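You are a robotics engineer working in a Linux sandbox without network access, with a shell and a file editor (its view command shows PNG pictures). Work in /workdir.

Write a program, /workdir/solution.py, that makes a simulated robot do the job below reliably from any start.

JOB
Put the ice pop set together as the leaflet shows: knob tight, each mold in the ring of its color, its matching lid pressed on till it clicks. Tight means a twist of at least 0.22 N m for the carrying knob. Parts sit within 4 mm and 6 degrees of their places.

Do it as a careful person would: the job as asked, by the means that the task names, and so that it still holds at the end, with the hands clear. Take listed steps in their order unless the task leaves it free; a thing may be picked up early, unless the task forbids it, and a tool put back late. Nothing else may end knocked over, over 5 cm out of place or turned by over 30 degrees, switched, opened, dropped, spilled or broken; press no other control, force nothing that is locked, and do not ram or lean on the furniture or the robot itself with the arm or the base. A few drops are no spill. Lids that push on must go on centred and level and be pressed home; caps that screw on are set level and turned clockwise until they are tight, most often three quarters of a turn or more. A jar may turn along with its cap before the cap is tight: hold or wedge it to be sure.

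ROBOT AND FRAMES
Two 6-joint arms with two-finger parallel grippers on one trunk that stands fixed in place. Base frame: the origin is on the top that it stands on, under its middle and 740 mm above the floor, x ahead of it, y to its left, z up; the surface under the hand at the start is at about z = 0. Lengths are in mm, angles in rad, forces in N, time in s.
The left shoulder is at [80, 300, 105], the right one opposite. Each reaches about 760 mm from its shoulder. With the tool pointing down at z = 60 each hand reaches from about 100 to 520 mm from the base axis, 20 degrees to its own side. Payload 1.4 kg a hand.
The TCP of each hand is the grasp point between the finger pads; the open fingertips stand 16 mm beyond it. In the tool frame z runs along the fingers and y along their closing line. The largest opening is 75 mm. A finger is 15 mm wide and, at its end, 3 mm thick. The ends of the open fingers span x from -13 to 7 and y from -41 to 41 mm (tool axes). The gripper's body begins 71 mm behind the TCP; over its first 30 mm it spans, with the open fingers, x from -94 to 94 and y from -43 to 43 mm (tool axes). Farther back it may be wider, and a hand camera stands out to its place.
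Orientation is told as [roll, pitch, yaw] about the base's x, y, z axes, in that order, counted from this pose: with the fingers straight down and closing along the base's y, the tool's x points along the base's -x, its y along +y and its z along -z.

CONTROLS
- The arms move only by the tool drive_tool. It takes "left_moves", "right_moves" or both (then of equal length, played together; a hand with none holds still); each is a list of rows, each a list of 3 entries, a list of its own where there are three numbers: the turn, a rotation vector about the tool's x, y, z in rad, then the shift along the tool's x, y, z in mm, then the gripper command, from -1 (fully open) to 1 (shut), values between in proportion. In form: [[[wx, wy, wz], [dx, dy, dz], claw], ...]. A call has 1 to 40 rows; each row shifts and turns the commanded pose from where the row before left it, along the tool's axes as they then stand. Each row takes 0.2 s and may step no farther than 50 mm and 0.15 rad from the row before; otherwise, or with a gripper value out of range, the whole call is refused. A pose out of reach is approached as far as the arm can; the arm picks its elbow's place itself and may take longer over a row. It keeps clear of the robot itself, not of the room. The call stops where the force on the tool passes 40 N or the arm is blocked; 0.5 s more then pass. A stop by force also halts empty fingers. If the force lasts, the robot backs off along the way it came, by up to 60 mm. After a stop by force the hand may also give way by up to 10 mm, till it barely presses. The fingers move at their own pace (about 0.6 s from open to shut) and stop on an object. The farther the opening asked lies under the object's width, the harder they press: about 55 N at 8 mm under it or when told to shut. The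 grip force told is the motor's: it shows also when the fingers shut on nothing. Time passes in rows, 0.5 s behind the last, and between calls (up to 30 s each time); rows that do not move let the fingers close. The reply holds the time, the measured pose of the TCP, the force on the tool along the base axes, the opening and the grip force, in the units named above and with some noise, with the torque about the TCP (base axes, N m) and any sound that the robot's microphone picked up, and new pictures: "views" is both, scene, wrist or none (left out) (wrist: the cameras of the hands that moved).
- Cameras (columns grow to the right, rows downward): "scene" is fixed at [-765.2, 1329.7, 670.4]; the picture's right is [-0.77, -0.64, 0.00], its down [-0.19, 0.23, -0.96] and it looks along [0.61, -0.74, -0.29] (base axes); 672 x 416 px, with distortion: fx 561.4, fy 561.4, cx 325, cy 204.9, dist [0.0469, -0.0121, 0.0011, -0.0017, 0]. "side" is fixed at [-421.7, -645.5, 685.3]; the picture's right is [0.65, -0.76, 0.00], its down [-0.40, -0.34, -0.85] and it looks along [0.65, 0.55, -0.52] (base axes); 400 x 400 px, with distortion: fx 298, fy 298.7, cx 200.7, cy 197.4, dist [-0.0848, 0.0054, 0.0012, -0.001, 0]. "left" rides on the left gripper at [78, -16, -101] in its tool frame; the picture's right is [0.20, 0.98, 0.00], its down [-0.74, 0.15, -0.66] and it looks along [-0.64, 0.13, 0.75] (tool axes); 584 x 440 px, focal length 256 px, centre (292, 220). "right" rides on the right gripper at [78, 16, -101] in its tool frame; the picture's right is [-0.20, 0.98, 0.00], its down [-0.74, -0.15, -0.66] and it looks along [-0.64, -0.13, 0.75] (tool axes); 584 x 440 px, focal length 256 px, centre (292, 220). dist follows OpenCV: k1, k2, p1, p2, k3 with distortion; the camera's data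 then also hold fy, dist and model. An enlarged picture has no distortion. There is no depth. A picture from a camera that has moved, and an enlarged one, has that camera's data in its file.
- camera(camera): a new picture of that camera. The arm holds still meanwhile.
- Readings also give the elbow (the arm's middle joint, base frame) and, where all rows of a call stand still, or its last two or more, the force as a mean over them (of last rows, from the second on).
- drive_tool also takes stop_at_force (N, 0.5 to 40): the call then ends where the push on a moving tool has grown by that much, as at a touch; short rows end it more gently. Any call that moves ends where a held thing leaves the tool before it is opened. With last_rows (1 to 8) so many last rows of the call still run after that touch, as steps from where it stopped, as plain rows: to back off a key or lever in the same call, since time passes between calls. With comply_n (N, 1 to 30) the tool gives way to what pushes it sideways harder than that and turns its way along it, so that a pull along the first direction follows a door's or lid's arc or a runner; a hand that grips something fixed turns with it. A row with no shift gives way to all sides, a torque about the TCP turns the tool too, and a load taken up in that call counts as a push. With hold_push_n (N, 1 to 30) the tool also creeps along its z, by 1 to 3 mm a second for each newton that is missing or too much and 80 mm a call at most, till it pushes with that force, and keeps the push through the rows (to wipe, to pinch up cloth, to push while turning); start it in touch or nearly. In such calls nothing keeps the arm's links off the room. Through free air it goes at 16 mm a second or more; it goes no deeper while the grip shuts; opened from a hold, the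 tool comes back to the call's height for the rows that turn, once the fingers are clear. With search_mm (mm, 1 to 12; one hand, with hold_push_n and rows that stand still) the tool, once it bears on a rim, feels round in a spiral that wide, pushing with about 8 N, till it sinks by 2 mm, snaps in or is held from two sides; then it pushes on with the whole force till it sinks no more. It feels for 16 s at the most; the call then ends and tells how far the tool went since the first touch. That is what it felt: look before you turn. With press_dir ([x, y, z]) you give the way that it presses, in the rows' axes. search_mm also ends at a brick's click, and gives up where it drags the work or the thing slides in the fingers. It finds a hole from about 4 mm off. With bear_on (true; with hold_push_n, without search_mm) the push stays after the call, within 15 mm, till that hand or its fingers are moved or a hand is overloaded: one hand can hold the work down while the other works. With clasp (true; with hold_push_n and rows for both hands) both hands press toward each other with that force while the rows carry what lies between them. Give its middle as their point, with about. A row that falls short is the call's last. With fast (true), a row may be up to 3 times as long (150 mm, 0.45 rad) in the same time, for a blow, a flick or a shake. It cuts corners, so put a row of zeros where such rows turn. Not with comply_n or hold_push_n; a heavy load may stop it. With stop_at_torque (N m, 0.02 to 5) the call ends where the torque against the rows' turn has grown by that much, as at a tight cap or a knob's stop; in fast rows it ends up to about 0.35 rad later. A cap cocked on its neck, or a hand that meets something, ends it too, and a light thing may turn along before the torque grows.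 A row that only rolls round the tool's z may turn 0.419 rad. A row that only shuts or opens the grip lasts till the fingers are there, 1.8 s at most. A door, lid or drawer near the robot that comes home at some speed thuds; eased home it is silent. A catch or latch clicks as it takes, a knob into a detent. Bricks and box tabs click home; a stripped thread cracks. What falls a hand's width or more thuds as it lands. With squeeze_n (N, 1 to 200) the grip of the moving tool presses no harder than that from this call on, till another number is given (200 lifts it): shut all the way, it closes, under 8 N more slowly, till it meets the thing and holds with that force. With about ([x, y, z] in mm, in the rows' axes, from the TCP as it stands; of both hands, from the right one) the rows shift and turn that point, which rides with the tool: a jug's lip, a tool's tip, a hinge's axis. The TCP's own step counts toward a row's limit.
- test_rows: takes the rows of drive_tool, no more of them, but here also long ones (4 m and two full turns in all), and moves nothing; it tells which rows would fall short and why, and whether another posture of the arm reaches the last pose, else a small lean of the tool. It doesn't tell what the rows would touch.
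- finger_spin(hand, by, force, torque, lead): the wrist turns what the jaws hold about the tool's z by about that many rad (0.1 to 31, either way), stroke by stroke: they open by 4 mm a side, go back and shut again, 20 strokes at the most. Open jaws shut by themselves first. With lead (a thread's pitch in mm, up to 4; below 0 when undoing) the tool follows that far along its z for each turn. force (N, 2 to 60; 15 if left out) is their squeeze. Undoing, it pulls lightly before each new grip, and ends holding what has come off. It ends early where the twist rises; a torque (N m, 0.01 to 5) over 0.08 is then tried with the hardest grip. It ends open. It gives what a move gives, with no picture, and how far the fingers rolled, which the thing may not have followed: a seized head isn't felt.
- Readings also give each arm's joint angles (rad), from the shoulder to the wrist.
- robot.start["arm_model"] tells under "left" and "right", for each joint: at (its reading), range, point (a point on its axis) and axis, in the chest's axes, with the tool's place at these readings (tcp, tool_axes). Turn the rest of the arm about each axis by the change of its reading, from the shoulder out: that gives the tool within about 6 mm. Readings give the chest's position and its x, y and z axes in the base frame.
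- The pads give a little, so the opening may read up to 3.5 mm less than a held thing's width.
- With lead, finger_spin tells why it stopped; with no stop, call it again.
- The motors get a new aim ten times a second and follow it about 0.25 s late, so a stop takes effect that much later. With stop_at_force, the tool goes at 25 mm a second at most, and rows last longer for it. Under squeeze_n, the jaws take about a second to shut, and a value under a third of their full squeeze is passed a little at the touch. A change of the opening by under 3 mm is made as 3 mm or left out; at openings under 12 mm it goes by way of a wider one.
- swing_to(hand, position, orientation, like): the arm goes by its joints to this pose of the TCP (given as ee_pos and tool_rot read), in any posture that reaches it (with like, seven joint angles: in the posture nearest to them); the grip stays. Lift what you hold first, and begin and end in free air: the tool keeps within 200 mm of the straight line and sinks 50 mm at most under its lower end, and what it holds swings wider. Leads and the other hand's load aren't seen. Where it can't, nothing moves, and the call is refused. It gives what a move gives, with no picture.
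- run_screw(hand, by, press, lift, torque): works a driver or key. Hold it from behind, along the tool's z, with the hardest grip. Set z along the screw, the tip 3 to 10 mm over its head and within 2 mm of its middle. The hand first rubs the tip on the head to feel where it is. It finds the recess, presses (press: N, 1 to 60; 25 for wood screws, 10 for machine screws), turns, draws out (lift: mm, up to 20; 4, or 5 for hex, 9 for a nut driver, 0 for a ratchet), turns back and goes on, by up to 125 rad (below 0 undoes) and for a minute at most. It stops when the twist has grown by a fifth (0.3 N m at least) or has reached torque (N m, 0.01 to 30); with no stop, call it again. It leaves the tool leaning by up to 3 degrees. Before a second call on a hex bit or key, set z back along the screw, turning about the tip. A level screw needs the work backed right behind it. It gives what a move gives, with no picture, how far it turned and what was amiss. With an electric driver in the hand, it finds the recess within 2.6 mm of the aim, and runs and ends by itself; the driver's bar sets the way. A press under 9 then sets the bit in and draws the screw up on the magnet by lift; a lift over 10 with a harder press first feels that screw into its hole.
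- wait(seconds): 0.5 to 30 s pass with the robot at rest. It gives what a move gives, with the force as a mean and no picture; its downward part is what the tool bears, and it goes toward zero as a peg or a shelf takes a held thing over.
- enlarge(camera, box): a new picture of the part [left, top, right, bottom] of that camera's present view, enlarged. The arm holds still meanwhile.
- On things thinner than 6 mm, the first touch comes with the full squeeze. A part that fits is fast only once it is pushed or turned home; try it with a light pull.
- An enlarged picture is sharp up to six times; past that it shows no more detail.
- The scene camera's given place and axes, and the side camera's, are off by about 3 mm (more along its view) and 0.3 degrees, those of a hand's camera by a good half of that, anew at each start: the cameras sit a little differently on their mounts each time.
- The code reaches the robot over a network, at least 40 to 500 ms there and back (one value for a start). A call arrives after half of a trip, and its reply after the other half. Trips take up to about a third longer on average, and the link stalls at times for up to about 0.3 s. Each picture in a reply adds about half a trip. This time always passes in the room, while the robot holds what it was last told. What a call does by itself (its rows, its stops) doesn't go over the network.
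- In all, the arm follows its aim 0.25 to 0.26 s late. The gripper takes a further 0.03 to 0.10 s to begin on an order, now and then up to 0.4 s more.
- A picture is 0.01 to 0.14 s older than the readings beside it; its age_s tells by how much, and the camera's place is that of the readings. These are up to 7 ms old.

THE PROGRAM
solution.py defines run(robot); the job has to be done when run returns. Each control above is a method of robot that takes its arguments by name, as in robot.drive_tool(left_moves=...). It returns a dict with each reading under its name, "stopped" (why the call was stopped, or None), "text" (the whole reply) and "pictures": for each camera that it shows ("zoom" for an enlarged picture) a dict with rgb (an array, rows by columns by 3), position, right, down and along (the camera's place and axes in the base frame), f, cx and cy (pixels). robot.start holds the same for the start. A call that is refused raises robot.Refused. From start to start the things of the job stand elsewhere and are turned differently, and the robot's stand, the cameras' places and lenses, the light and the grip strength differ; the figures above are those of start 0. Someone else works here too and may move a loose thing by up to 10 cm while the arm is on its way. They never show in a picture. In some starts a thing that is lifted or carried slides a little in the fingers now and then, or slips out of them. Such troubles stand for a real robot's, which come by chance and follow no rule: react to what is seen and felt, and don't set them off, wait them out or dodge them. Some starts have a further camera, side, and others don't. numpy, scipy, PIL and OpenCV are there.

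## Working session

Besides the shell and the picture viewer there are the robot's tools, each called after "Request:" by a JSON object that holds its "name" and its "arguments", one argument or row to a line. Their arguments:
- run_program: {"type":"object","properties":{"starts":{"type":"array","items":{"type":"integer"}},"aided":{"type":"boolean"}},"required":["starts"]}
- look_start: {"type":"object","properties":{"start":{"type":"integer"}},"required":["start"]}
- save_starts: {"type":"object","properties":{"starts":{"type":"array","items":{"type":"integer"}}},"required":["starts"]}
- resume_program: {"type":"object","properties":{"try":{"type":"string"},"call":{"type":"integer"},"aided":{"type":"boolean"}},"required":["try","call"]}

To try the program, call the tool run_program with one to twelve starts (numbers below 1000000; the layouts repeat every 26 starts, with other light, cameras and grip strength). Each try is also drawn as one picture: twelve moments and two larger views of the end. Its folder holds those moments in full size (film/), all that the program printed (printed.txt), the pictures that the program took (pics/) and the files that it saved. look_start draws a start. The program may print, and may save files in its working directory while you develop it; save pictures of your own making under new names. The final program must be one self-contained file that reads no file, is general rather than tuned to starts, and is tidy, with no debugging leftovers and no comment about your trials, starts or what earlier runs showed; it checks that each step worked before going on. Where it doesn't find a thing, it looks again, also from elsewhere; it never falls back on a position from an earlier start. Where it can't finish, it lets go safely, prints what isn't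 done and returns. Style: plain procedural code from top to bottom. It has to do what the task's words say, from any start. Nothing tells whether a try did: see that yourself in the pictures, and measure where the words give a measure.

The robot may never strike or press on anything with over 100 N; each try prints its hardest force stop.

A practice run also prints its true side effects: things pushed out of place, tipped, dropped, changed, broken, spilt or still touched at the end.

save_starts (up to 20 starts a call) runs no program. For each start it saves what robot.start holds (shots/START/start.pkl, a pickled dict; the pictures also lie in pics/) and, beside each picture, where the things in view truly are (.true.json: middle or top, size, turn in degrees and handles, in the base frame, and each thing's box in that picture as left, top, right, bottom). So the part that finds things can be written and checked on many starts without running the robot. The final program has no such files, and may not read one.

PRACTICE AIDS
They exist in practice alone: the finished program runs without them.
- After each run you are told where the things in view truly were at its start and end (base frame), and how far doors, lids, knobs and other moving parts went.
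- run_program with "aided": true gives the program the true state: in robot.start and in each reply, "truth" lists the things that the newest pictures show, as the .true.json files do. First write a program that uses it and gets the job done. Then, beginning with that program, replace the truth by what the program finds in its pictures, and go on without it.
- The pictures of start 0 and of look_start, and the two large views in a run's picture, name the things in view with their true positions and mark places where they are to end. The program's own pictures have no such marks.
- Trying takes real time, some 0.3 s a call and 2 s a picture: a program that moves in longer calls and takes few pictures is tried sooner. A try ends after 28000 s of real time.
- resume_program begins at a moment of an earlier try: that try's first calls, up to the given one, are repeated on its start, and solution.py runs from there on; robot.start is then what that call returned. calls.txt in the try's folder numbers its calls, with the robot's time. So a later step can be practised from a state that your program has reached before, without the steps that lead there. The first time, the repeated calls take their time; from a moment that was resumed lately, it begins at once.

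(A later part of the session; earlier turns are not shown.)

```bash
cd /workdir && sed -n 1,420p solution.py
```

```text
"""Puts the ice pop set together: carrier, knob, molds and lids, in the leaflet's order.

Lengths are in mm, angles in rad. Poses are 4 x 4 matrices in the base frame; the z axis of
a part is its own axis, pointing up once the part is in its place.
"""
import contextlib

import cv2
import numpy as np
from scipy.spatial.transform import Rotation

HANDS = ('left', 'right')
COLORS = ('red', 'orange', 'yellow', 'green', 'blue', 'purple')
UP = np.array([0.0, 0.0, 1.0])

world = {}  # the robot, its newest readings and the filter that calibrates the arms
arms = {}  # by hand: command, grip, load, friction
things = {}  # by name: kind, shape, pose and the way it rests


# ---------------------------------------------------------------- poses

def unit(v):
    v = np.asarray(v, float)
    return v / (np.linalg.norm(v, axis=-1, keepdims=True) + 1e-12)


def shift(x, y=None, z=None):
    """Pure shift by a vector or by three numbers; arrays give arrays of poses."""
    v = np.asarray(x, float) if y is None else np.stack(np.broadcast_arrays(x, y, z), -1)
    T = np.tile(np.eye(4), v.shape[:-1] + (1, 1))
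    T[..., :3, 3] = v
    return T


def turn(axis, angle):
    """Pure turn about 'x', 'y' or 'z'; an array of angles gives an array of poses."""
    i, j = {'x': (1, 2), 'y': (2, 0), 'z': (0, 1)}[axis]
    T = np.tile(np.eye(4), np.shape(angle) + (1, 1))
    T[..., i, i] = T[..., j, j] = np.cos(angle)
    T[..., j, i] = np.sin(angle)
    T[..., i, j] = -np.sin(angle)
    return T


def inverse(T):
    return np.linalg.inv(T)


def pose_of(rotation, position):
    T = shift(position)
    T[:3, :3] = rotation.as_matrix()
    return T


def apply(T, points):
    """Points (n x 3) carried by one pose or by each of several."""
    return np.asarray(points, float) @ np.swapaxes(T[..., :3, :3], -1, -2) + T[..., None, :3, 3]


def nudge(T, step):
    """The pose shifted by step[:3] and turned about its own origin by step[3:], in base axes."""
    out = T.copy()
    out[..., :3, :3] = cv2.Rodrigues(np.array(step[3:], float))[0] @ T[..., :3, :3]
    out[..., :3, 3] += step[:3]
    return out


def gap(T, to):
    """The nudge that takes one pose to another."""
    return np.r_[to[:3, 3] - T[:3, 3], Rotation.from_matrix(to[:3, :3] @ T[:3, :3].T).as_rotvec()]


def angle_between(u, v):
    return np.arccos(np.clip(unit(u) @ unit(v), -1, 1))


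def aligned(T, axis):
    """The pose turned the shortest way about its origin till its z lies along the axis."""
    about = np.cross(T[:3, 2], axis) + 1e-9 * T[:3, 0]
    return nudge(T, np.r_[0, 0, 0, unit(about) * angle_between(T[:3, 2], axis)])


def azimuth(v):
    return np.arctan2(v[..., 1], v[..., 0])


def grid(*axes):
    """All combinations of the given values, as one flat array for each."""
    return [a.ravel() for a in np.meshgrid(*axes, indexing='ij')]


# ---------------------------------------------------------------- the arms

DOWN = np.diag([-1.0, 1.0, -1.0, 1.0])  # the tool at zero roll, pitch and yaw
SHOULDER, UPPER_ARM, FOREARM, WRIST, TOOL = 20.0, 264.0, (245.0, 60.0), 74.0, (44.0, 0.0, 166.3)
LOWER = np.array([-2.58, -1.536, 0.45, -1.536, -1.536, -2.059])
UPPER = np.array([2.58, 2.059, 3.054, 1.536, 1.536, 2.059])
STIFFNESS = np.array([80.0, 80, 80, 10, 10, 10])  # N m per rad


def chain(q):
    """Frames of the six joints and of the tool, from the foot of the arm, for joint angles q."""
    q = np.asarray(q, float)
    frames = [turn('z', q[..., 0])]
    frames.append(frames[-1] @ shift(SHOULDER, 0, 0) @ turn('y', q[..., 1]))
    frames.append(frames[-1] @ shift(0, 0, UPPER_ARM) @ turn('y', q[..., 2] - np.pi / 2))
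    frames.append(frames[-1] @ shift(FOREARM[0], 0, FOREARM[1]) @ turn('y', q[..., 3] - np.pi / 2))
    frames.append(frames[-1] @ shift(0, 0, -WRIST) @ turn('x', q[..., 4]))
    frames.append(frames[-1] @ turn('z', q[..., 5]))
    frames.append(frames[-1] @ DOWN @ shift(TOOL))
    return np.stack(frames, -3)


def joint_axes(frames):
    return np.stack([frames[..., j, :3, k] for j, k in enumerate((2, 1, 1, 1, 0, 2))], -2)


def solve(T):
    """Joint angles for tool poses given from the foot of the arm; see slack for their reach."""
    wrist = (T @ shift(-np.array(TOOL)))[..., :3, 3]
    yaw = azimuth(wrist)
    M = turn('z', -yaw) @ T @ DOWN
    pitch = np.arctan2(M[..., 0, 2], M[..., 2, 2])
    r = np.hypot(wrist[..., 0], wrist[..., 1]) - SHOULDER + WRIST * np.sin(pitch)
    z = wrist[..., 2] + WRIST * np.cos(pitch)
    d = np.hypot(r, z)
    cosine = (UPPER_ARM ** 2 + d * d - np.dot(FOREARM, FOREARM)) / (2 * UPPER_ARM * d)
    lean = np.arctan2(r, z) - np.arccos(np.clip(cosine, -1, 1))
    fore = np.arctan2(UPPER_ARM * np.cos(lean) - z, r - UPPER_ARM * np.sin(lean))
    fore = fore + np.arctan2(FOREARM[1], FOREARM[0])
    return np.stack([yaw, lean, fore - lean + np.pi / 2, pitch - fore + np.pi / 2,
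                     np.arcsin(np.clip(-M[..., 1, 2], -1, 1)),
                     np.arctan2(M[..., 1, 0], M[..., 1, 1])], -1)


def weight_torques(frames):
    """Torque (N m) of the arm's own weight about each joint."""
    at = frames[..., :3, 3]
    roll = at[..., 5, :] + 70 * frames[..., 6, :3, 2] + 10 * frames[..., 6, :3, 0]
    middles = [(at[..., j, :] + at[..., j + 1, :]) / 2 for j in (1, 2, 3)] + [at[..., 4, :], roll]
    axes = joint_axes(frames)
    torque = np.zeros(axes.shape[:-1])
    for last, (kg, middle) in enumerate(zip((1.47, 0.98, 0.47, 0.4, 0.7), middles), 2):
        lever = middle[..., None, :] - at[..., :last, :]
        torque[..., :last] += 9.81e-3 * kg * np.cross(axes[..., :last, :], lever)[..., 2] * -1
    return torque


def twists(axes, points, pivot):
    """Shift of the pivot and turn (6 x n) for unit turns about the axes through the points."""
    return np.c_[np.cross(axes, pivot - points), axes].T


# ---------------------------------------------------------------- calibration

# The readings come from the motors, so a Kalman filter learns from the pictures how each arm
# truly lies: joint offsets, give under its weight, place of its foot, place of its camera,
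# and a small remainder that holds only near the present posture. The things' poses are in it too.
OFFSET, GIVE, FOOT, MOUNT, REMAINDER = (slice(6 * i, 6 * i + 6) for i in range(5))
PER_ARM = 30
ERROR_MEAN = np.r_[np.zeros(6), np.radians([0, 0.05, 0.04, 0.22, 0.85, 2.3]),
                   0, 0, -3, 0, -0.012, 0, np.zeros(12)]
ERROR_SPREAD = np.r_[np.radians([1, 1, 1.2, 2.5, 2, 1.5, 0.001, 0.05, 0.07, 0.15, 0.3, 0.8]),
                     8, 5, 4, 0.007, 0.007, 0.005, 2, 2, 2.5, 0.003, 0.003, 0.003,
                     0.6, 0.6, 0.6, 0.0025, 0.0025, 0.0025]
FIT_FLOOR = np.diag([0.3, 0.3, 0.3, 0.002, 0.002, 0.002]) ** 2


def errors(hand):
    return world['errors'][HANDS.index(hand)]


def foot(hand):
    return nudge(arms[hand]['foot'], errors(hand)[FOOT])


def joint_error(hand, q):
    return errors(hand)[OFFSET] + errors(hand)[GIVE] * weight_torques(chain(q))


def true_frames(hand, q):
    """Where the joints and the tool truly are when the motors read q."""
    frames = foot(hand) @ chain(q + joint_error(hand, q))
    frames[..., 6, :, :] = nudge(frames[..., 6, :, :], errors(hand)[REMAINDER])
    return frames


def true_tool(hand, q=None):
    return true_frames(hand, arms[hand]['q'] if q is None else q)[..., 6, :, :]


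def joints_for(hand, T):
    """Motor readings that truly put the tool at these poses."""
    q = solve(inverse(foot(hand)) @ nudge(T, -errors(hand)[REMAINDER]))
    return q - joint_error(hand, q - errors(hand)[OFFSET])


def slack(q):
    """How far the joints stay from their ends; negative where out of reach."""
    worth = (1, 1, 0.3, 1, 1, 1)  # a nearly straight elbow gains little reach
    return np.minimum((q - LOWER) * worth, UPPER - q).min(-1)


def camera_pose(hand, q):
    return true_tool(hand, q) @ nudge(arms[hand]['mount'], errors(hand)[MOUNT])


def sensitivity(view, pivot, name=None):
    """How the filter's unknowns move a thing, about the pivot, relative to the view's camera."""
    hand = view['hand']
    frames = true_frames(hand, view['q'])
    tool = frames[6]
    joints = twists(joint_axes(frames), frames[:6, :3, 3], pivot)
    blocks = [joints, joints * weight_torques(frames)]
    for axes, point in ((np.eye(3), foot(hand)), (tool[:3, :3].T, view['pose']), (np.eye(3), tool)):
        blocks += [np.r_[axes.T, np.zeros((3, 3))], twists(axes, point[:3, 3], pivot)]
    H = np.zeros((6, len(world['spread'])))
    first = PER_ARM * HANDS.index(hand)
    H[:, first:first + PER_ARM] = -np.hstack(blocks)
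    if name:
        H[:, things[name]['slot']] = np.eye(6)
    return H


def forget_remainder(hand, q):
    """The farther the arm has moved since its last picture, the less of the remainder holds."""
    keep = 0.97 * np.exp(-np.sum((q - arms[hand]['q_seen']) ** 2) / 0.3)
    arms[hand]['q_seen'] = q
    rows = PER_ARM * HANDS.index(hand) + np.arange(PER_ARM)[REMAINDER]
    P = world['spread']
    errors(hand)[REMAINDER] *= keep
    P[rows] *= keep
    P[:, rows] *= keep
    P[rows, rows] += (1 - keep ** 2) * ERROR_SPREAD[REMAINDER] ** 2


def assume(name, pose, spread):
    """Start afresh on a thing's pose, with the given standard deviations."""
    slot, P = things[name]['slot'], world['spread']
    things[name]['pose'] = pose
    P[slot] = 0
    P[:, slot] = 0
    P[slot, slot] = np.diag(np.square(spread))


def loosen(names, sideways, twist):
    """Allow that things have slid together, and turned about the first, by about this much."""
    G = np.zeros((len(world['spread']), 3))
    for name in names:
        G[things[name]['slot']] = np.c_[np.eye(6)[:, :2] * sideways, twist * twists(
            UP[None], things[names[0]]['pose'][:3, 3], things[name]['pose'][:3, 3])]
    world['spread'] += G @ G.T


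def update(H, weight, pull):
    """One step of the filter, for a measure of H times its unknowns with this weight and weighted miss."""
    P = world['spread']
    gain = P @ H.T @ inverse(np.eye(6) + weight @ (H @ P @ H.T + FIT_FLOOR))
    step = gain @ pull
    P -= gain @ weight @ H @ P
    P[:] = (P + P.T) / 2
    world['errors'] += step[:2 * PER_ARM].reshape(2, PER_ARM)
    for thing in things.values():
        if thing['pose'] is not None:
            thing['pose'] = nudge(thing['pose'], step[thing['slot']])


def tie(name, seat, play, base=None):
    """Take into the filter that a part sits in a seat, on the table or on a base, with this much play."""
    H = np.zeros((6, len(world['spread'])))
    H[:, things[name]['slot']] = np.eye(6)
    if base:
        swings = twists(np.eye(3), things[base]['pose'][:3, 3], seat[:3, 3])
        H[:, things[base]['slot']] = -np.c_[np.eye(6)[:, :3], swings]
    pose, weight = things[name]['pose'], np.diag(np.r_[np.power(play, -2.0), 0])
    update(H, weight, weight @ gap(pose, shift(seat[:3, 3] - pose[:3, 3]) @ aligned(pose, seat[:3, 2])))


def learn(view, name, fit):
    """Take a fit into the filter."""
    update(sensitivity(view, things[name]['pose'][:3, 3], name), fit['weight'], fit['pull'])
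    view['pose'] = camera_pose(view['hand'], view['q'])


# ---------------------------------------------------------------- shapes

WOOD, WHITE, BLACK, PLAIN = 6, 7, 8, 9  # paints after the six colors; PLAIN has no outline
RING_CIRCLE = 62.0
PLATE_TOP, MOLD_SEAT, CARRIER_SEAT, STUD_TOP = 10.0, 11.0, 55.0, 89.0
MOLD_HEIGHT, LID_SHOULDER, LID_TOP = 95.0, 57.0, 60.3

# The two things with corners, as their lowest and highest corner.
BOXES = {'holder': np.array([(-62, -105, 0), (62, 105, 58)], float),
         'leaflet': np.array([(0, -210, 0), (3, 210, 305)], float)}

# Room that a round thing takes, as drums (r, z0, z1) about its axis.
DRUMS = {'stand': [(90, 0, 15), (18, 0, 69), (4, 0, STUD_TOP)],
         'carrier': [(87, 0, 5), (19, 0, 18)],
         'knob': [(18, 0, 4), (13.7, 0, 60)],
         'mold': [(16.3, 0, 35), (18, 35, 65), (19.5, 65, MOLD_HEIGHT)],
         'lid': [(3.7, 0, 50), (16.6, 50, 57), (23.8, 57, LID_TOP), (8, 60, 96)]}

# Ways to rest: height of the origin, tilt of the axis and the turns worth trying (degrees).
ROUND = range(0, 360, 15)
IN_HOLDER = 8
RESTS = {'stand': [(0, 0, range(0, 360, 8))],
         'holder': [(0, 0, range(0, 180, 6))],
         'leaflet': [(0, 30, range(-20, 21, 4))],
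         'carrier': [(0, 0, range(0, 60, 6))],
         'knob': [(18, 94, ROUND), (0, 0, [0])],
         'mold': [(0, 0, [0]), (14.2, 86.8, ROUND)],
         'lid': [(2.6, 71.3, ROUND), (46.5, 116, ROUND), (IN_HOLDER, 0, [0])]}

# Sections (z, x0, x1, thickness) of a finger, and the palm's corners, in tool axes.
FINGER = np.array([(16, -8, 7, 3), (0, -16, 7, 7), (-25, -34, 7, 14), (-45, -54, 7, 20),
                   (-66, -92, 7, 26)], float)
PALM = np.array([(-94, -41, -95), (3, 41, -66)], float)


def rest_pose(height, tilt, yaw):
    return turn('z', np.radians(yaw)) @ shift(0, 0, height) @ turn('y', np.radians(tilt))


def odd_rests(kind):
    """Ways in which a part may lie on other things or lean on them."""
    half = DRUMS[kind][-1][2] / 2
    tilts = [(0, [0]), (180, [0])] + [(tilt, ROUND) for tilt in range(30, 151, 30)]
    if kind == 'carrier':
        tilts = [(0, range(0, 60, 6)), (20, range(0, 360, 6))]
    return [(middle - half * np.cos(np.radians(tilt)), tilt, yaws)
            for middle in (30, 70, 110) for tilt, yaws in tilts]


def ring_place(i):
    """Place of the ring of the i-th color on the stand."""
    return turn('z', -i * np.pi / 3) @ shift(RING_CIRCLE, 0, 0)


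def circle(r, z, count=8, at=(0, 0)):
    a = np.arange(count) * 2 * np.pi / count
    return np.c_[at[0] + r * np.cos(a), at[1] + r * np.sin(a), np.full(count, float(z))]


def corners(box):
    return np.column_stack(grid(*np.transpose(box)))


def finger_corners(side, opening):
    return np.array([(x, side * (opening / 2 + y), z) for z, x0, x1, thick in FINGER
                     for x in (x0, x1) for y in (0, thick)])


def lathe(profile, paint, at=(0, 0)):
    """Faces (x, y, r0, z0, r1, z1, paint) of a profile of (r, z) points turned about an axis."""
    return [(at[0], at[1], *a, *b, paint) for a, b in zip(profile, profile[1:])]


def faces_of(kind, paint):
    faces = []
    if kind == 'stand':
        faces = lathe([(0, 0), (90, 0), (90, PLATE_TOP), (18, PLATE_TOP), (18, CARRIER_SEAT),
                       (13, CARRIER_SEAT), (12, 69), (4, 69), (4, STUD_TOP), (0, STUD_TOP)], PLAIN)
        ring = [(22.3, 0), (22.3, 6.9), (18.2, 6.9), (16.05, 4.75), (16.05, 0)]
        for i in range(6):
            faces += lathe([(r, z + PLATE_TOP) for r, z in ring], i, ring_place(i)[:2, 3])
    elif kind == 'carrier':
        faces = lathe([(19, 4.9), (19, 18), (12.5, 18), (12.5, 0), (39, 0), (39, 4.9)], PLAIN)
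        faces += lathe([(39, 4.9), (19, 4.9)], WHITE)
        for i in range(6):
            at = ring_place(i)[:2, 3]
            faces += lathe([(19.6, 4), (19.6, 0), (25.6, 0), (25.6, 5)], PLAIN, at)
            faces += lathe([(25.6, 5), (20.6, 5), (19.6, 4)], WHITE, at)
    elif kind == 'knob':
        faces = lathe([(0, 0), (18, 0), (18, 3.8), (11.8, 3.8), (11.8, 20), (13.7, 28.7),
                       (13.7, 58), (11.7, 60), (0, 60)], BLACK)
    elif kind == 'mold':
        faces = lathe([(0, 0), (13, 0), (14.25, 1.2), (19.5, MOLD_HEIGHT), (17.5, MOLD_HEIGHT),
                       (12.5, 3), (0, 3)], paint)
    elif kind == 'lid':
        faces = lathe([(0, 0), (2.2, 0), (3.7, 3), (3.7, 50)], WHITE)
        faces += lathe([(3.7, 50), (15.3, 50), (16.6, 52), (16.6, LID_SHOULDER), (22.8, LID_SHOULDER),
                        (23.8, LID_TOP), (6.4, LID_TOP), (8, 92.5), (5.9, 96), (0, 96)], paint)
    return np.array(faces, float).reshape(-1, 7)


def probes_of(kind, paint):
    """Groups (points, paint, weight) on and beside a thing, for the rough search."""
    rings = [ring_place(i)[:2, 3] for i in range(6)]
    if kind == 'stand':
        return [group for i, at in enumerate(rings) for group in
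                ((circle(19, 13, 6, at), i, 0.25), (circle(0, 10, 1, at), i, -0.12))]
    if kind == 'carrier':
        gaps = apply(turn('z', np.pi / 6), circle(72, 5, 6))
        return [(np.vstack([circle(22.6, 5, 6, at) for at in rings] + [circle(30, 5, 6)]), paint, 1),
                (np.vstack([circle(RING_CIRCLE, 5, 6), circle(97, 5, 6), gaps]), paint, -1)]
    if kind == 'holder':
        inner, outer = (np.column_stack(grid([-x, x], [-y, -y / 2, 0, y / 2, y], [54]))
                        for x, y in ((54, 97), (80, 125)))
        return [(np.vstack([inner, inner * (1, 1, 0.1)]), paint, 1), (outer, paint, -0.6)]
    if kind == 'leaflet':
        inner, outer = (np.vstack([np.column_stack(grid([0], np.linspace(-y, y, 10), [z])),
                                   np.column_stack(grid([0], [-y, y], [40, 80, 130, 200]))])
                        for y, z in ((197, 14), (228, -16)))
        return [(inner, paint, 1), (outer, paint, -1)]
    if kind == 'knob':
        return [(np.vstack([circle(14, 2, 6), circle(9, 28, 6), circle(10, 55, 6)]), paint, 1),
                (np.vstack([circle(27, -4), circle(24, 30), circle(22, 68)]), paint, -1)]
    if kind == 'mold':
        return [(np.vstack([circle(11, 4, 6), circle(13, 48, 6), circle(16, 91, 6)]), paint, 1),
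                (np.vstack([circle(24, 0, 6), circle(30, 98, 6)]), paint, -0.4)]
    stick = np.array([(0, 0, z) for z in (6, 16, 26)], float)
    return [(circle(20, 59), paint, 0.5), (stick + (0, 0, 65), paint, 0.4), (circle(33, 59, 6), paint, -0.3),
            (stick, WHITE, 0.25), (circle(12, 14, 4), WHITE, -0.25)]


def list_things():
    kinds = [('stand', 'stand', PLAIN), ('holder', 'holder', WOOD), ('leaflet', 'leaflet', WHITE),
             ('carrier', 'carrier', WHITE), ('knob', 'knob', BLACK)]
    kinds += [(f'{color} {kind}', kind, i) for kind in ('mold', 'lid') for i, color in enumerate(COLORS)]
```

```bash
cd /workdir && sed -n 420,860p solution.py
```

```text
    kinds += [(f'{color} {kind}', kind, i) for kind in ('mold', 'lid') for i, color in enumerate(COLORS)]
    for number, (name, kind, paint) in enumerate(kinds):
        first = 2 * PER_ARM + 6 * number
        things[name] = dict(kind=kind, paint=paint, faces=faces_of(kind, paint), slot=slice(first, first + 6),
                            pose=None, last=None, votes=0, troubles=0, failed=[],
                            sought=False, handled=False, placed=False, clicked=False, fast=False)
    world['spread'] = np.diag(np.r_[ERROR_SPREAD, ERROR_SPREAD, np.ones(6 * len(things))] ** 2)


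def known(*but):
    return [name for name, thing in things.items() if thing['pose'] is not None and name not in but]


def on_stand():
    """The stand and the parts that are in their places on it."""
    return ['stand'] + [name for name, thing in things.items() if thing['placed']]


def base_of(name):
    """The thing that a part sits on."""
    return name.replace('lid', 'mold') if things[name]['kind'] == 'lid' else 'stand'


def goal_of(name):
    """Where a part belongs."""
    thing, base = things[name], things[base_of(name)]['pose']
    if thing['kind'] == 'mold':
        return base @ ring_place(thing['paint']) @ shift(0, 0, MOLD_SEAT)
    height = {'carrier': CARRIER_SEAT, 'knob': CARRIER_SEAT + 18, 'lid': MOLD_HEIGHT - LID_SHOULDER}
    return base @ shift(0, 0, height[thing['kind']])


def move_stand(pose):
    """Give the stand a new pose, with all that is on it."""
    step = pose @ inverse(things['stand']['pose'])
    for name in on_stand():
        things[name]['pose'] = step @ things[name]['pose']


def lose(name):
    """A thing isn't where it was thought to be."""
    thing = things[name]
    thing.update(last=thing['pose'][:3, 3], votes=0)
    if name != 'stand' or len(on_stand()) == 1 and not things['carrier']['handled']:
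        thing.update(pose=None, placed=False, fast=False)


def hull_points(name, pose=None):
    """Points that span a thing, in the base frame."""
    thing = things[name]
    if thing['kind'] in BOXES:
        points = corners(BOXES[thing['kind']])
    else:
        points = np.vstack([circle(r, z) for r, *ends in DRUMS[thing['kind']] for z in ends])
    return apply(thing['pose'] if pose is None else pose, points)


# ---------------------------------------------------------------- motion

WIDE = 75.0
FRICTION = np.array([5.0, 9, 11, 9, 7, 8]) * 1e-3  # how far each joint trails its command
PARKED = np.array([0, -0.55, 1.6, 1.48, 0, 0])


class Trouble(Exception):
    """A step didn't work."""


def read_pose(reply, hand):
    rotation = Rotation.from_euler('xyz', reply[f'{hand}_tool_rot'])
    return pose_of(rotation, reply[f'{hand}_ee_pos']) @ DOWN


def picture_pose(picture):
    axes = np.column_stack([picture['right'], picture['down'], picture['along']])
    return pose_of(Rotation.from_matrix(axes), picture['position'])


def carry_along(hand):
    name = arms[hand]['holds']
    if name:
        things[name]['pose'] = true_tool(hand) @ things[name]['held']


def note(reply):
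    for hand, arm in arms.items():
        arm['q'] = solve(inverse(arm['foot']) @ read_pose(reply, hand))
        carry_along(hand)
        arm['opening'] = reply[f'{hand}_opening']
        arm['twist'] = reply[f'{hand}_wrist_torque'][2]
    if world['part'] and any(sound in str(reply.get('heard')) for sound in ('snap', 'click')):
        things[world['part']]['clicked'] = True
    return reply


def read_tool(hand, q):
    """The tool's pose as the robot reckons it from joint angles."""
    return arms[hand]['foot'] @ chain(q)[..., 6, :, :]


def between(a, b, count):
    """Steps from a to b that start and end softly."""
    share = (1 - np.cos(np.linspace(0, np.pi, count + 1)[1:])) / 2
    return a + share[:, None] * (b - a)


def rows_through(hand, commands):
    """Rows that take the commanded pose through these joint angles."""
    arm, rows = arms[hand], []
    T = read_tool(hand, arm['command'])
    for goal in read_tool(hand, commands):
        whole = gap(T, goal)
        count = int(max(np.linalg.norm(whole[:3]) / 48, np.linalg.norm(whole[3:]) / 0.145)) + 1
        for _ in range(count):
            step = whole.reshape(2, 3) @ T[:3, :3] / count
            rows.append([step[1].round(6).tolist(), step[0].round(4).tolist(), arm['claw']])
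            T = nudge(T, whole / count)
    return rows


def command(hand, commands, **options):
    """Send the motors through these joint angles. Returns the last reply."""
    rows = rows_through(hand, np.array(commands))
    for first in range(0, len(rows), 40):
        moves = {f'{hand}_moves': rows[first:first + 40]}
        try:
            reply = note(world['robot'].drive_tool(**moves, **options))
        except world['robot'].Refused as refusal:
            arms[hand].update(command=arms[hand]['q'], adrift=True)
            raise Trouble(f'a move of the {hand} arm was refused: {refusal}')
        if reply['stopped']:
            arms[hand].update(command=arms[hand]['q'], adrift=True)
            return reply
        if 'out of reach' in reply['text']:
            arms[hand].update(command=arms[hand]['q'], adrift=True)
            raise Trouble(f'the {hand} arm fell short of a pose')
    arms[hand]['command'] = commands[-1]
    return reply


def with_lead(hand, path):
    """Commands that make the joints follow a path in spite of their friction."""
    arm = arms[hand]
    lead, last, commands = arm['command'] - arm['q'], arm['q'], []
    for q in path:
        moved = np.abs(q - last) > 1e-3
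        lead = np.where(moved, np.where(q > last, *arm['lead']), lead)
        last = np.where(moved, q, last)
        commands.append(np.clip(q + lead, LOWER, UPPER))
    return commands


def follow(hand, path):
    """Move along joint angles through free air, and learn the joints' friction from it."""
    arm = arms[hand]
    before = arm['q'] if len(path) < 4 else path[-4]
    reply = command(hand, with_lead(hand, path))
    if reply['stopped']:
        raise Trouble(f'the {hand} arm was stopped: {reply["stopped"]}')
    trail = np.clip(arm['command'] - arm['q'], -0.035, 0.035)
    for lead, way in zip(arm['lead'], (1, -1)):
        ran = (path[-1] - before) * way > 2e-3
        lead[ran] += 0.5 * (trail - lead)[ran]


def steps_for(hand, a, b):
    """How many rows a move between two postures takes."""
    d = gap(read_tool(hand, a), read_tool(hand, b))
    need = max(np.linalg.norm(d[:3]) / 36, np.linalg.norm(d[3:]) / 0.1, np.abs(b - a).max() / 0.1)
    return int(need) + 2


def path_through(hand, postures):
    """Rows' worth of joint angles from the present posture through the given ones."""
    stops = [arms[hand]['q'], *postures]
    return np.vstack([between(a, b, steps_for(hand, a, b)) for a, b in zip(stops, stops[1:])])


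def line_to(hand, T, speed):
    """Joint angles, row by row, that take the tool straight to a true pose at about this speed."""
    here = true_tool(hand)
    whole = gap(here, T)
    count = int(max(np.linalg.norm(whole[:3]), 150 * np.linalg.norm(whole[3:])) / (0.2 * speed)) + 2
    path = joints_for(hand, np.array([nudge(here, step) for step in between(0, whole, count)]))
    if slack(path).min() < -0.01:
        raise Trouble(f'a pose is out of reach of the {hand} arm')
    return path


def slide(hand, T, speed=60):
    follow(hand, line_to(hand, T, speed))


def settle(hand, T, within=1.0, tries=4, point=(0, 0, 0)):
    """Correct the tool's pose till a point that it carries is this near to where it should be."""
    for tried in range(tries + 1):
        here = true_tool(hand)
        miss = (apply(T, [point]) - apply(here, [point]))[0] * (1, 1, 0.5)
        if tried == tries or (np.linalg.norm(miss) < within and np.linalg.norm(gap(here, T)[3:]) < 0.02):
            return np.linalg.norm(miss)
        slide(hand, T, 15)


def ask_opening(hand, opening):
    """Have the fingers open or shut with the next move."""
    arms[hand]['claw'] = float(np.clip(1 - 2 * opening / WIDE, -1, 1))


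def set_grip(hand, opening, **options):
    """Open or shut the fingers while the arm holds still."""
    ask_opening(hand, opening)
    return command(hand, [arms[hand]['command']], **options)


def resync(hand):
    """After a stop the command is only roughly known; a swing to the present pose sets it anew."""
    arm = arms[hand]
    q = np.clip(arm['q'], LOWER + 0.03, UPPER - 0.03)
    T = read_tool(hand, q)
    angles = Rotation.from_matrix((T @ DOWN)[:3, :3]).as_euler('xyz')
    try:
        note(world['robot'].swing_to(hand=hand, position=T[:3, 3].tolist(), orientation=angles.tolist()))
        arm.update(command=q, adrift=False)
    except world['robot'].Refused:
        pass


def wake_up(robot):
    """Set up what is known at the start."""
    start = robot.start
    world.update(robot=robot, part=None, aim=('left', PARKED), errors=np.tile(ERROR_MEAN, (2, 1)),
                 bounds=np.array([(0, -400), (520, 400)], float))
    for hand in HANDS:
        axis = np.array(start['arm_model'][hand]['point'][0]) * (1, 1, 0)
        base = shift(axis + np.round(start['chest position']))
        q = solve(inverse(base) @ read_pose(start, hand))
        mount = inverse(read_pose(start, hand)) @ picture_pose(start['pictures'][hand])
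        arms[hand] = dict(foot=base, mount=mount, q_seen=q, command=q, adrift=True, claw=-1.0,
                          lead=np.array([FRICTION, -FRICTION]), holds=None, width=0.0,
                          gains=np.ones(3, np.float32))
    note(start)
    list_things()
    for hand in HANDS:
        balance_white(hand, start['pictures'][hand])


# ---------------------------------------------------------------- pictures

# For the six colors and wood: hue and its tolerance (degrees), the least and the full saturation.
HUES = np.array([(0, 15, 0.25, 0.55), (24, 10, 0.3, 0.62), (50, 12, 0.3, 0.62), (127, 40, 0.18, 0.42),
                 (220, 26, 0.25, 0.52), (272, 28, 0.18, 0.42), (36, 14, 0.21, 0.37)], np.float32)


def view_from(hand, q, opening, picture):
    """A picture with its camera's true place in a posture, and a mask of what the robot leaves free."""
    view = dict(hand=hand, q=q, image=picture['rgb'], f=picture['f'],
                centre=np.array([picture['cx'], picture['cy']]) - 0.5)
    view['pose'] = camera_pose(hand, q)
    fingers = [finger_corners(side, opening) for side in (1, -1)]
    solids = [corners(PALM)] + [finger[k:k + 8] for finger in fingers for k in (0, 4, 8, 12)]
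    tool = true_tool(hand, q)
    hidden = silhouette(view, [apply(tool, solid) for solid in solids], 0.016 * view['f'])
    for start, end, radius in robot_rods(hand):
        for uv, depth in zip(*project(view, np.linspace(start, end, 20))):
            if depth > 2 * radius:
                cv2.circle(hidden, uv.astype(int).tolist(), int(0.7 * radius * view['f'] / depth), 1, -1)
    hidden |= silhouette(view, [corners(FOOT_BOX) + arm['foot'][:3, 3] for arm in arms.values()], 0)
    view['free'] = hidden == 0
    return view


def view_of(hand, picture):
    arm = arms[hand]
    arm['q'] = solve(inverse(arm['foot']) @ picture_pose(picture) @ inverse(arm['mount']))
    forget_remainder(hand, arm['q'])
    carry_along(hand)
    balanced = picture['rgb'].astype(np.float32) * arm['gains']
    return view_from(hand, arm['q'], arm['opening'], dict(picture, rgb=balanced))


def balance_white(hand, picture):
    """The gripper is gray, so its color in a picture tells the cast of light and camera."""
    view = view_of(hand, picture)
    gripper = cv2.erode((~view['free']).astype(np.uint8), np.ones((21, 21))) > 0
    gripper[:int(view['centre'][1]) + 30] = False
    gray = view['image'][gripper].mean(0)
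    arms[hand]['gains'] *= gray.mean() / gray


def photograph(hand, points=None):
    """A view from the hand's camera, enlarged round the points if there are any."""
    robot, arm = world['robot'], arms[hand]
    if points is None:
        return view_of(hand, robot.camera(camera=hand)['pictures'][hand])
    lens = robot.start['pictures'][hand]
    size = np.array(lens['rgb'].shape[1::-1], float)
    whole = dict(pose=camera_pose(hand, arm['q']), f=lens['f'], centre=size / 2)
    uv = np.clip(project(whole, points)[0], 0, size)
    half = size / 2 * np.clip(((np.ptp(uv, axis=0) + 36) / size).max(), 0.25, 1)
    middle = np.clip((uv.min(0) + uv.max(0)) / 2, half, size - half)
    reply = robot.enlarge(camera=hand, box=np.r_[middle - half, middle + half].tolist())
    return view_of(hand, reply['pictures']['zoom'])


def project(view, points):
    """Pixels and depths of points."""
    local = apply(inverse(view['pose']), points)
    return local[..., :2] / np.maximum(local[..., 2:], 5) * view['f'] + view['centre'], local[..., 2]


def silhouette(view, solids, margin):
    """Mask of convex solids, each given by points, widened by some pixels."""
    mask = np.zeros(view['image'].shape[:2], np.uint8)
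    for points in solids:
        uv, depth = project(view, points)
        if depth.min() > 5:
            hull = cv2.convexHull(np.round(uv).astype(np.int32))
            cv2.fillConvexPoly(mask, hull, 1)
            cv2.polylines(mask, [hull], True, 1, int(2 * margin) + 1)
    return mask


def in_sight(view, uv, depth):
    height, width = view['free'].shape
    inside = (depth > 20) & (uv > 4).all(-1) & (uv < (width - 5, height - 5)).all(-1)
    column, row = np.where(inside, uv.T, 0).astype(int)
    return inside & view['free'][row, column]


def likeness(pixels, paint):
    """How much pixels look like a paint: 0 to 1 for hues, a log of brightness for white and black."""
    hue, saturation, _ = np.moveaxis(cv2.cvtColor(pixels, cv2.COLOR_RGB2HSV), -1, 0)
    wanted, tolerance, least, full = np.moveaxis(HUES[np.minimum(paint, WOOD)], -1, 0)
    off = np.abs((hue - wanted + 180) % 360 - 180)
    colored = np.clip(1.5 - off / tolerance, 0, 1) * np.clip((saturation - least) / (full - least), 0, 1)
    bright = 1.5 * np.log(pixels.mean(-1) + 8)
    return np.where(paint == WHITE, bright - 1.5 * saturation, np.where(paint == BLACK, -bright, colored))


# ---------------------------------------------------------------- fitting outlines

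def cast(view, uv, name, pose):
    """Depth and paint of a thing along the rays through these pixels."""
    thing, local = things[name], inverse(pose) @ view['pose']
    origin = local[:3, 3]
    rays = np.c_[(uv - view['centre']) / view['f'], np.ones(len(uv))] @ local[:3, :3].T + 1e-9
    if thing['kind'] in BOXES:
        ends = (BOXES[thing['kind']] - origin)[:, None] / rays
        enter, leave = ends.min(0).max(-1), ends.max(0).min(-1)
        return np.where((enter < leave) & (enter > 0), enter, np.inf), np.full(len(uv), thing['paint'])
    dx, dy, dz = rays.T[..., None]
    x, y, r0, z0, r1, z1, paint = thing['faces'].T
    ox, oy, flat = origin[0] - x, origin[1] - y, z0 == z1
    slope = (r1 - r0) / np.where(flat, 1, z1 - z0)
    r = r0 + slope * (origin[2] - z0)
    a, b = dx * dx + dy * dy - (slope * dz) ** 2, ox * dx + oy * dy - slope * dz * r
    square = b * b - a * (ox * ox + oy * oy - r * r)
    root = np.sqrt(np.abs(square))
    depth = (z0 - origin[2]) / dz
    off = np.hypot(ox + depth * dx, oy + depth * dy)
    depth = np.where(flat & ((off - r0) * (off - r1) <= 0) & (depth > 0), depth, np.inf)
    for hit in ((root - b) / a, (-root - b) / a):
        z = origin[2] + hit * dz
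        valid = ~flat & (square > 0) & ((z - z0) * (z - z1) <= 0) & (hit > 0)
        depth = np.where(valid, np.minimum(depth, hit), depth)
    return depth.min(1), paint[depth.argmin(1)]


def edge_points(thing, eye, step):
    """Points, tangents and paints along every edge that may be part of a thing's outline."""
    pieces = []
    if thing['kind'] in BOXES:
        ends = corners(BOXES[thing['kind']])
        for i, j in zip(*np.nonzero(np.triu((ends[:, None] != ends).sum(-1) == 1))):
            points = np.linspace(ends[i], ends[j], int(np.linalg.norm(ends[j] - ends[i]) / step) + 2)
            pieces.append((points[1:-1], ends[j] - ends[i], thing['paint']))
    faces = thing['faces'][thing['faces'][:, 6] != PLAIN]
    for x, y, r, z, paint in np.unique(np.r_[faces[:, [0, 1, 2, 3, 6]], faces[:, [0, 1, 4, 5, 6]]], axis=0):
        if r > 0:
            points = circle(r, z, max(8, int(2 * np.pi * r / step)), (x, y))
            pieces.append((points, np.cross(UP, points - (x, y, z)), paint))
    for x, y, r0, z0, r1, z1, paint in faces[np.abs(faces[:, 5] - faces[:, 3]) > step]:
        cosine = (r0 + (r1 - r0) / (z1 - z0) * (eye[2] - z0)) / np.hypot(eye[0] - x, eye[1] - y)
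        for side in (1, -1) if abs(cosine) < 1 else ():
            a = np.arctan2(eye[1] - y, eye[0] - x) + side * np.arccos(cosine)
            low, high = (np.array([x + r * np.cos(a), y + r * np.sin(a), z]) for r, z in ((r0, z0), (r1, z1)))
            points = np.linspace(low, high, int(abs(z1 - z0) / step) + 2)
            pieces.append((points[1:-1], high - low, paint))
    return (np.vstack([points for points, _, _ in pieces]),
            np.vstack([np.broadcast_to(along, points.shape) for points, along, _ in pieces]),
            np.concatenate([np.full(len(points), int(paint)) for points, _, paint in pieces]))


def outline(view, name, pose, others):
    """Visible points of a thing's outline, their outward normals and paints, and their share of it."""
    eye = (inverse(pose) @ view['pose'])[:3, 3]
    step = max(3 * np.linalg.norm(eye) / view['f'], np.ptp(hull_points(name, pose), axis=0).max() / 45)
    points, tangents, paints = edge_points(things[name], eye, step)
    points = apply(pose, points)
    uv, depth = project(view, points)
    along = project(view, points + 1e-3 * unit(tangents) @ pose[:3, :3].T)[0] - uv
    normals = unit(1e3 * along[:, ::-1] * (1, -1))
    aside = 0.12 * view['f'] / np.maximum(depth, 5)[:, None] * normals
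    sides = [cast(view, uv + way * aside, name, pose) for way in (-1, 1)]
    on = [(paint == paints) & (np.abs(hit - depth) < 4) for hit, paint in sides]
    off = [np.isinf(hit) | ((paint != paints) & (hit > depth - 2)) for hit, paint in sides]
    normals[on[1] & off[0]] *= -1
    keep = np.flatnonzero((on[0] & off[1]) | (on[1] & off[0]))
    whole = max(len(keep), 1)
    keep = keep[in_sight(view, uv[keep], depth[keep])]
    for other in others:  # leave out what it hides, and what lies before the same paint
        for way in (2.5, -2.5):
            hit, paint = cast(view, uv[keep] + way * normals[keep], other, things[other]['pose'])
            keep = keep[np.isinf(hit) | ((hit > depth[keep] - 1) & (paint != paints[keep]))]
    return points[keep], normals[keep], paints[keep], len(keep) / whole


def seek_edges(view, uv, normals, paints, reach):
    """How far along each normal the paint ends (pixels), and whether it does."""
    along = np.arange(-reach - 3, reach + 3.01, 0.5)
    where = (uv[:, None] + along[:, None] * normals[:, None]).astype(np.float32)
    pixels = cv2.remap(view['image'], where, None, cv2.INTER_LINEAR, borderMode=cv2.BORDER_REPLICATE)
    like = likeness(pixels, paints[:, None])
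    drop = (like[:, :-12] + like[:, 2:-10] + like[:, 4:-8] - like[:, 8:-4] - like[:, 10:-2] - like[:, 12:]) / 3
    row = np.arange(len(uv))
    best = (drop * np.exp(-0.5 * (along[6:-6] / (reach + 1)) ** 2)).argmax(1)
    found = drop[row, best] > 0.3
    near = pixels[row[:, None], best[:, None] + np.arange(13)]
    profile = (near * unit(near[:, 2] - near[:, 10])[:, None]).sum(-1)
    slope = np.maximum(profile[:, :-2] - profile[:, 2:], 0)
    peak = slope[:, 2:-2].argmax(1)
    mass = slope[row[:, None], peak[:, None] + np.arange(5)]
    mass = np.maximum(mass - 0.3 * mass[:, 2:3], 0) + 1e-6
    return along[best + peak + 3] + 0.5 * mass @ np.arange(-2, 3) / mass.sum(1), found


def overlapping(view, name, pose):
    """The known things that may hide part of this one."""
    def bounds(points):
        uv, depth = project(view, points)
        return uv.min(0) - 15, uv.max(0) + 15, depth.max()
```

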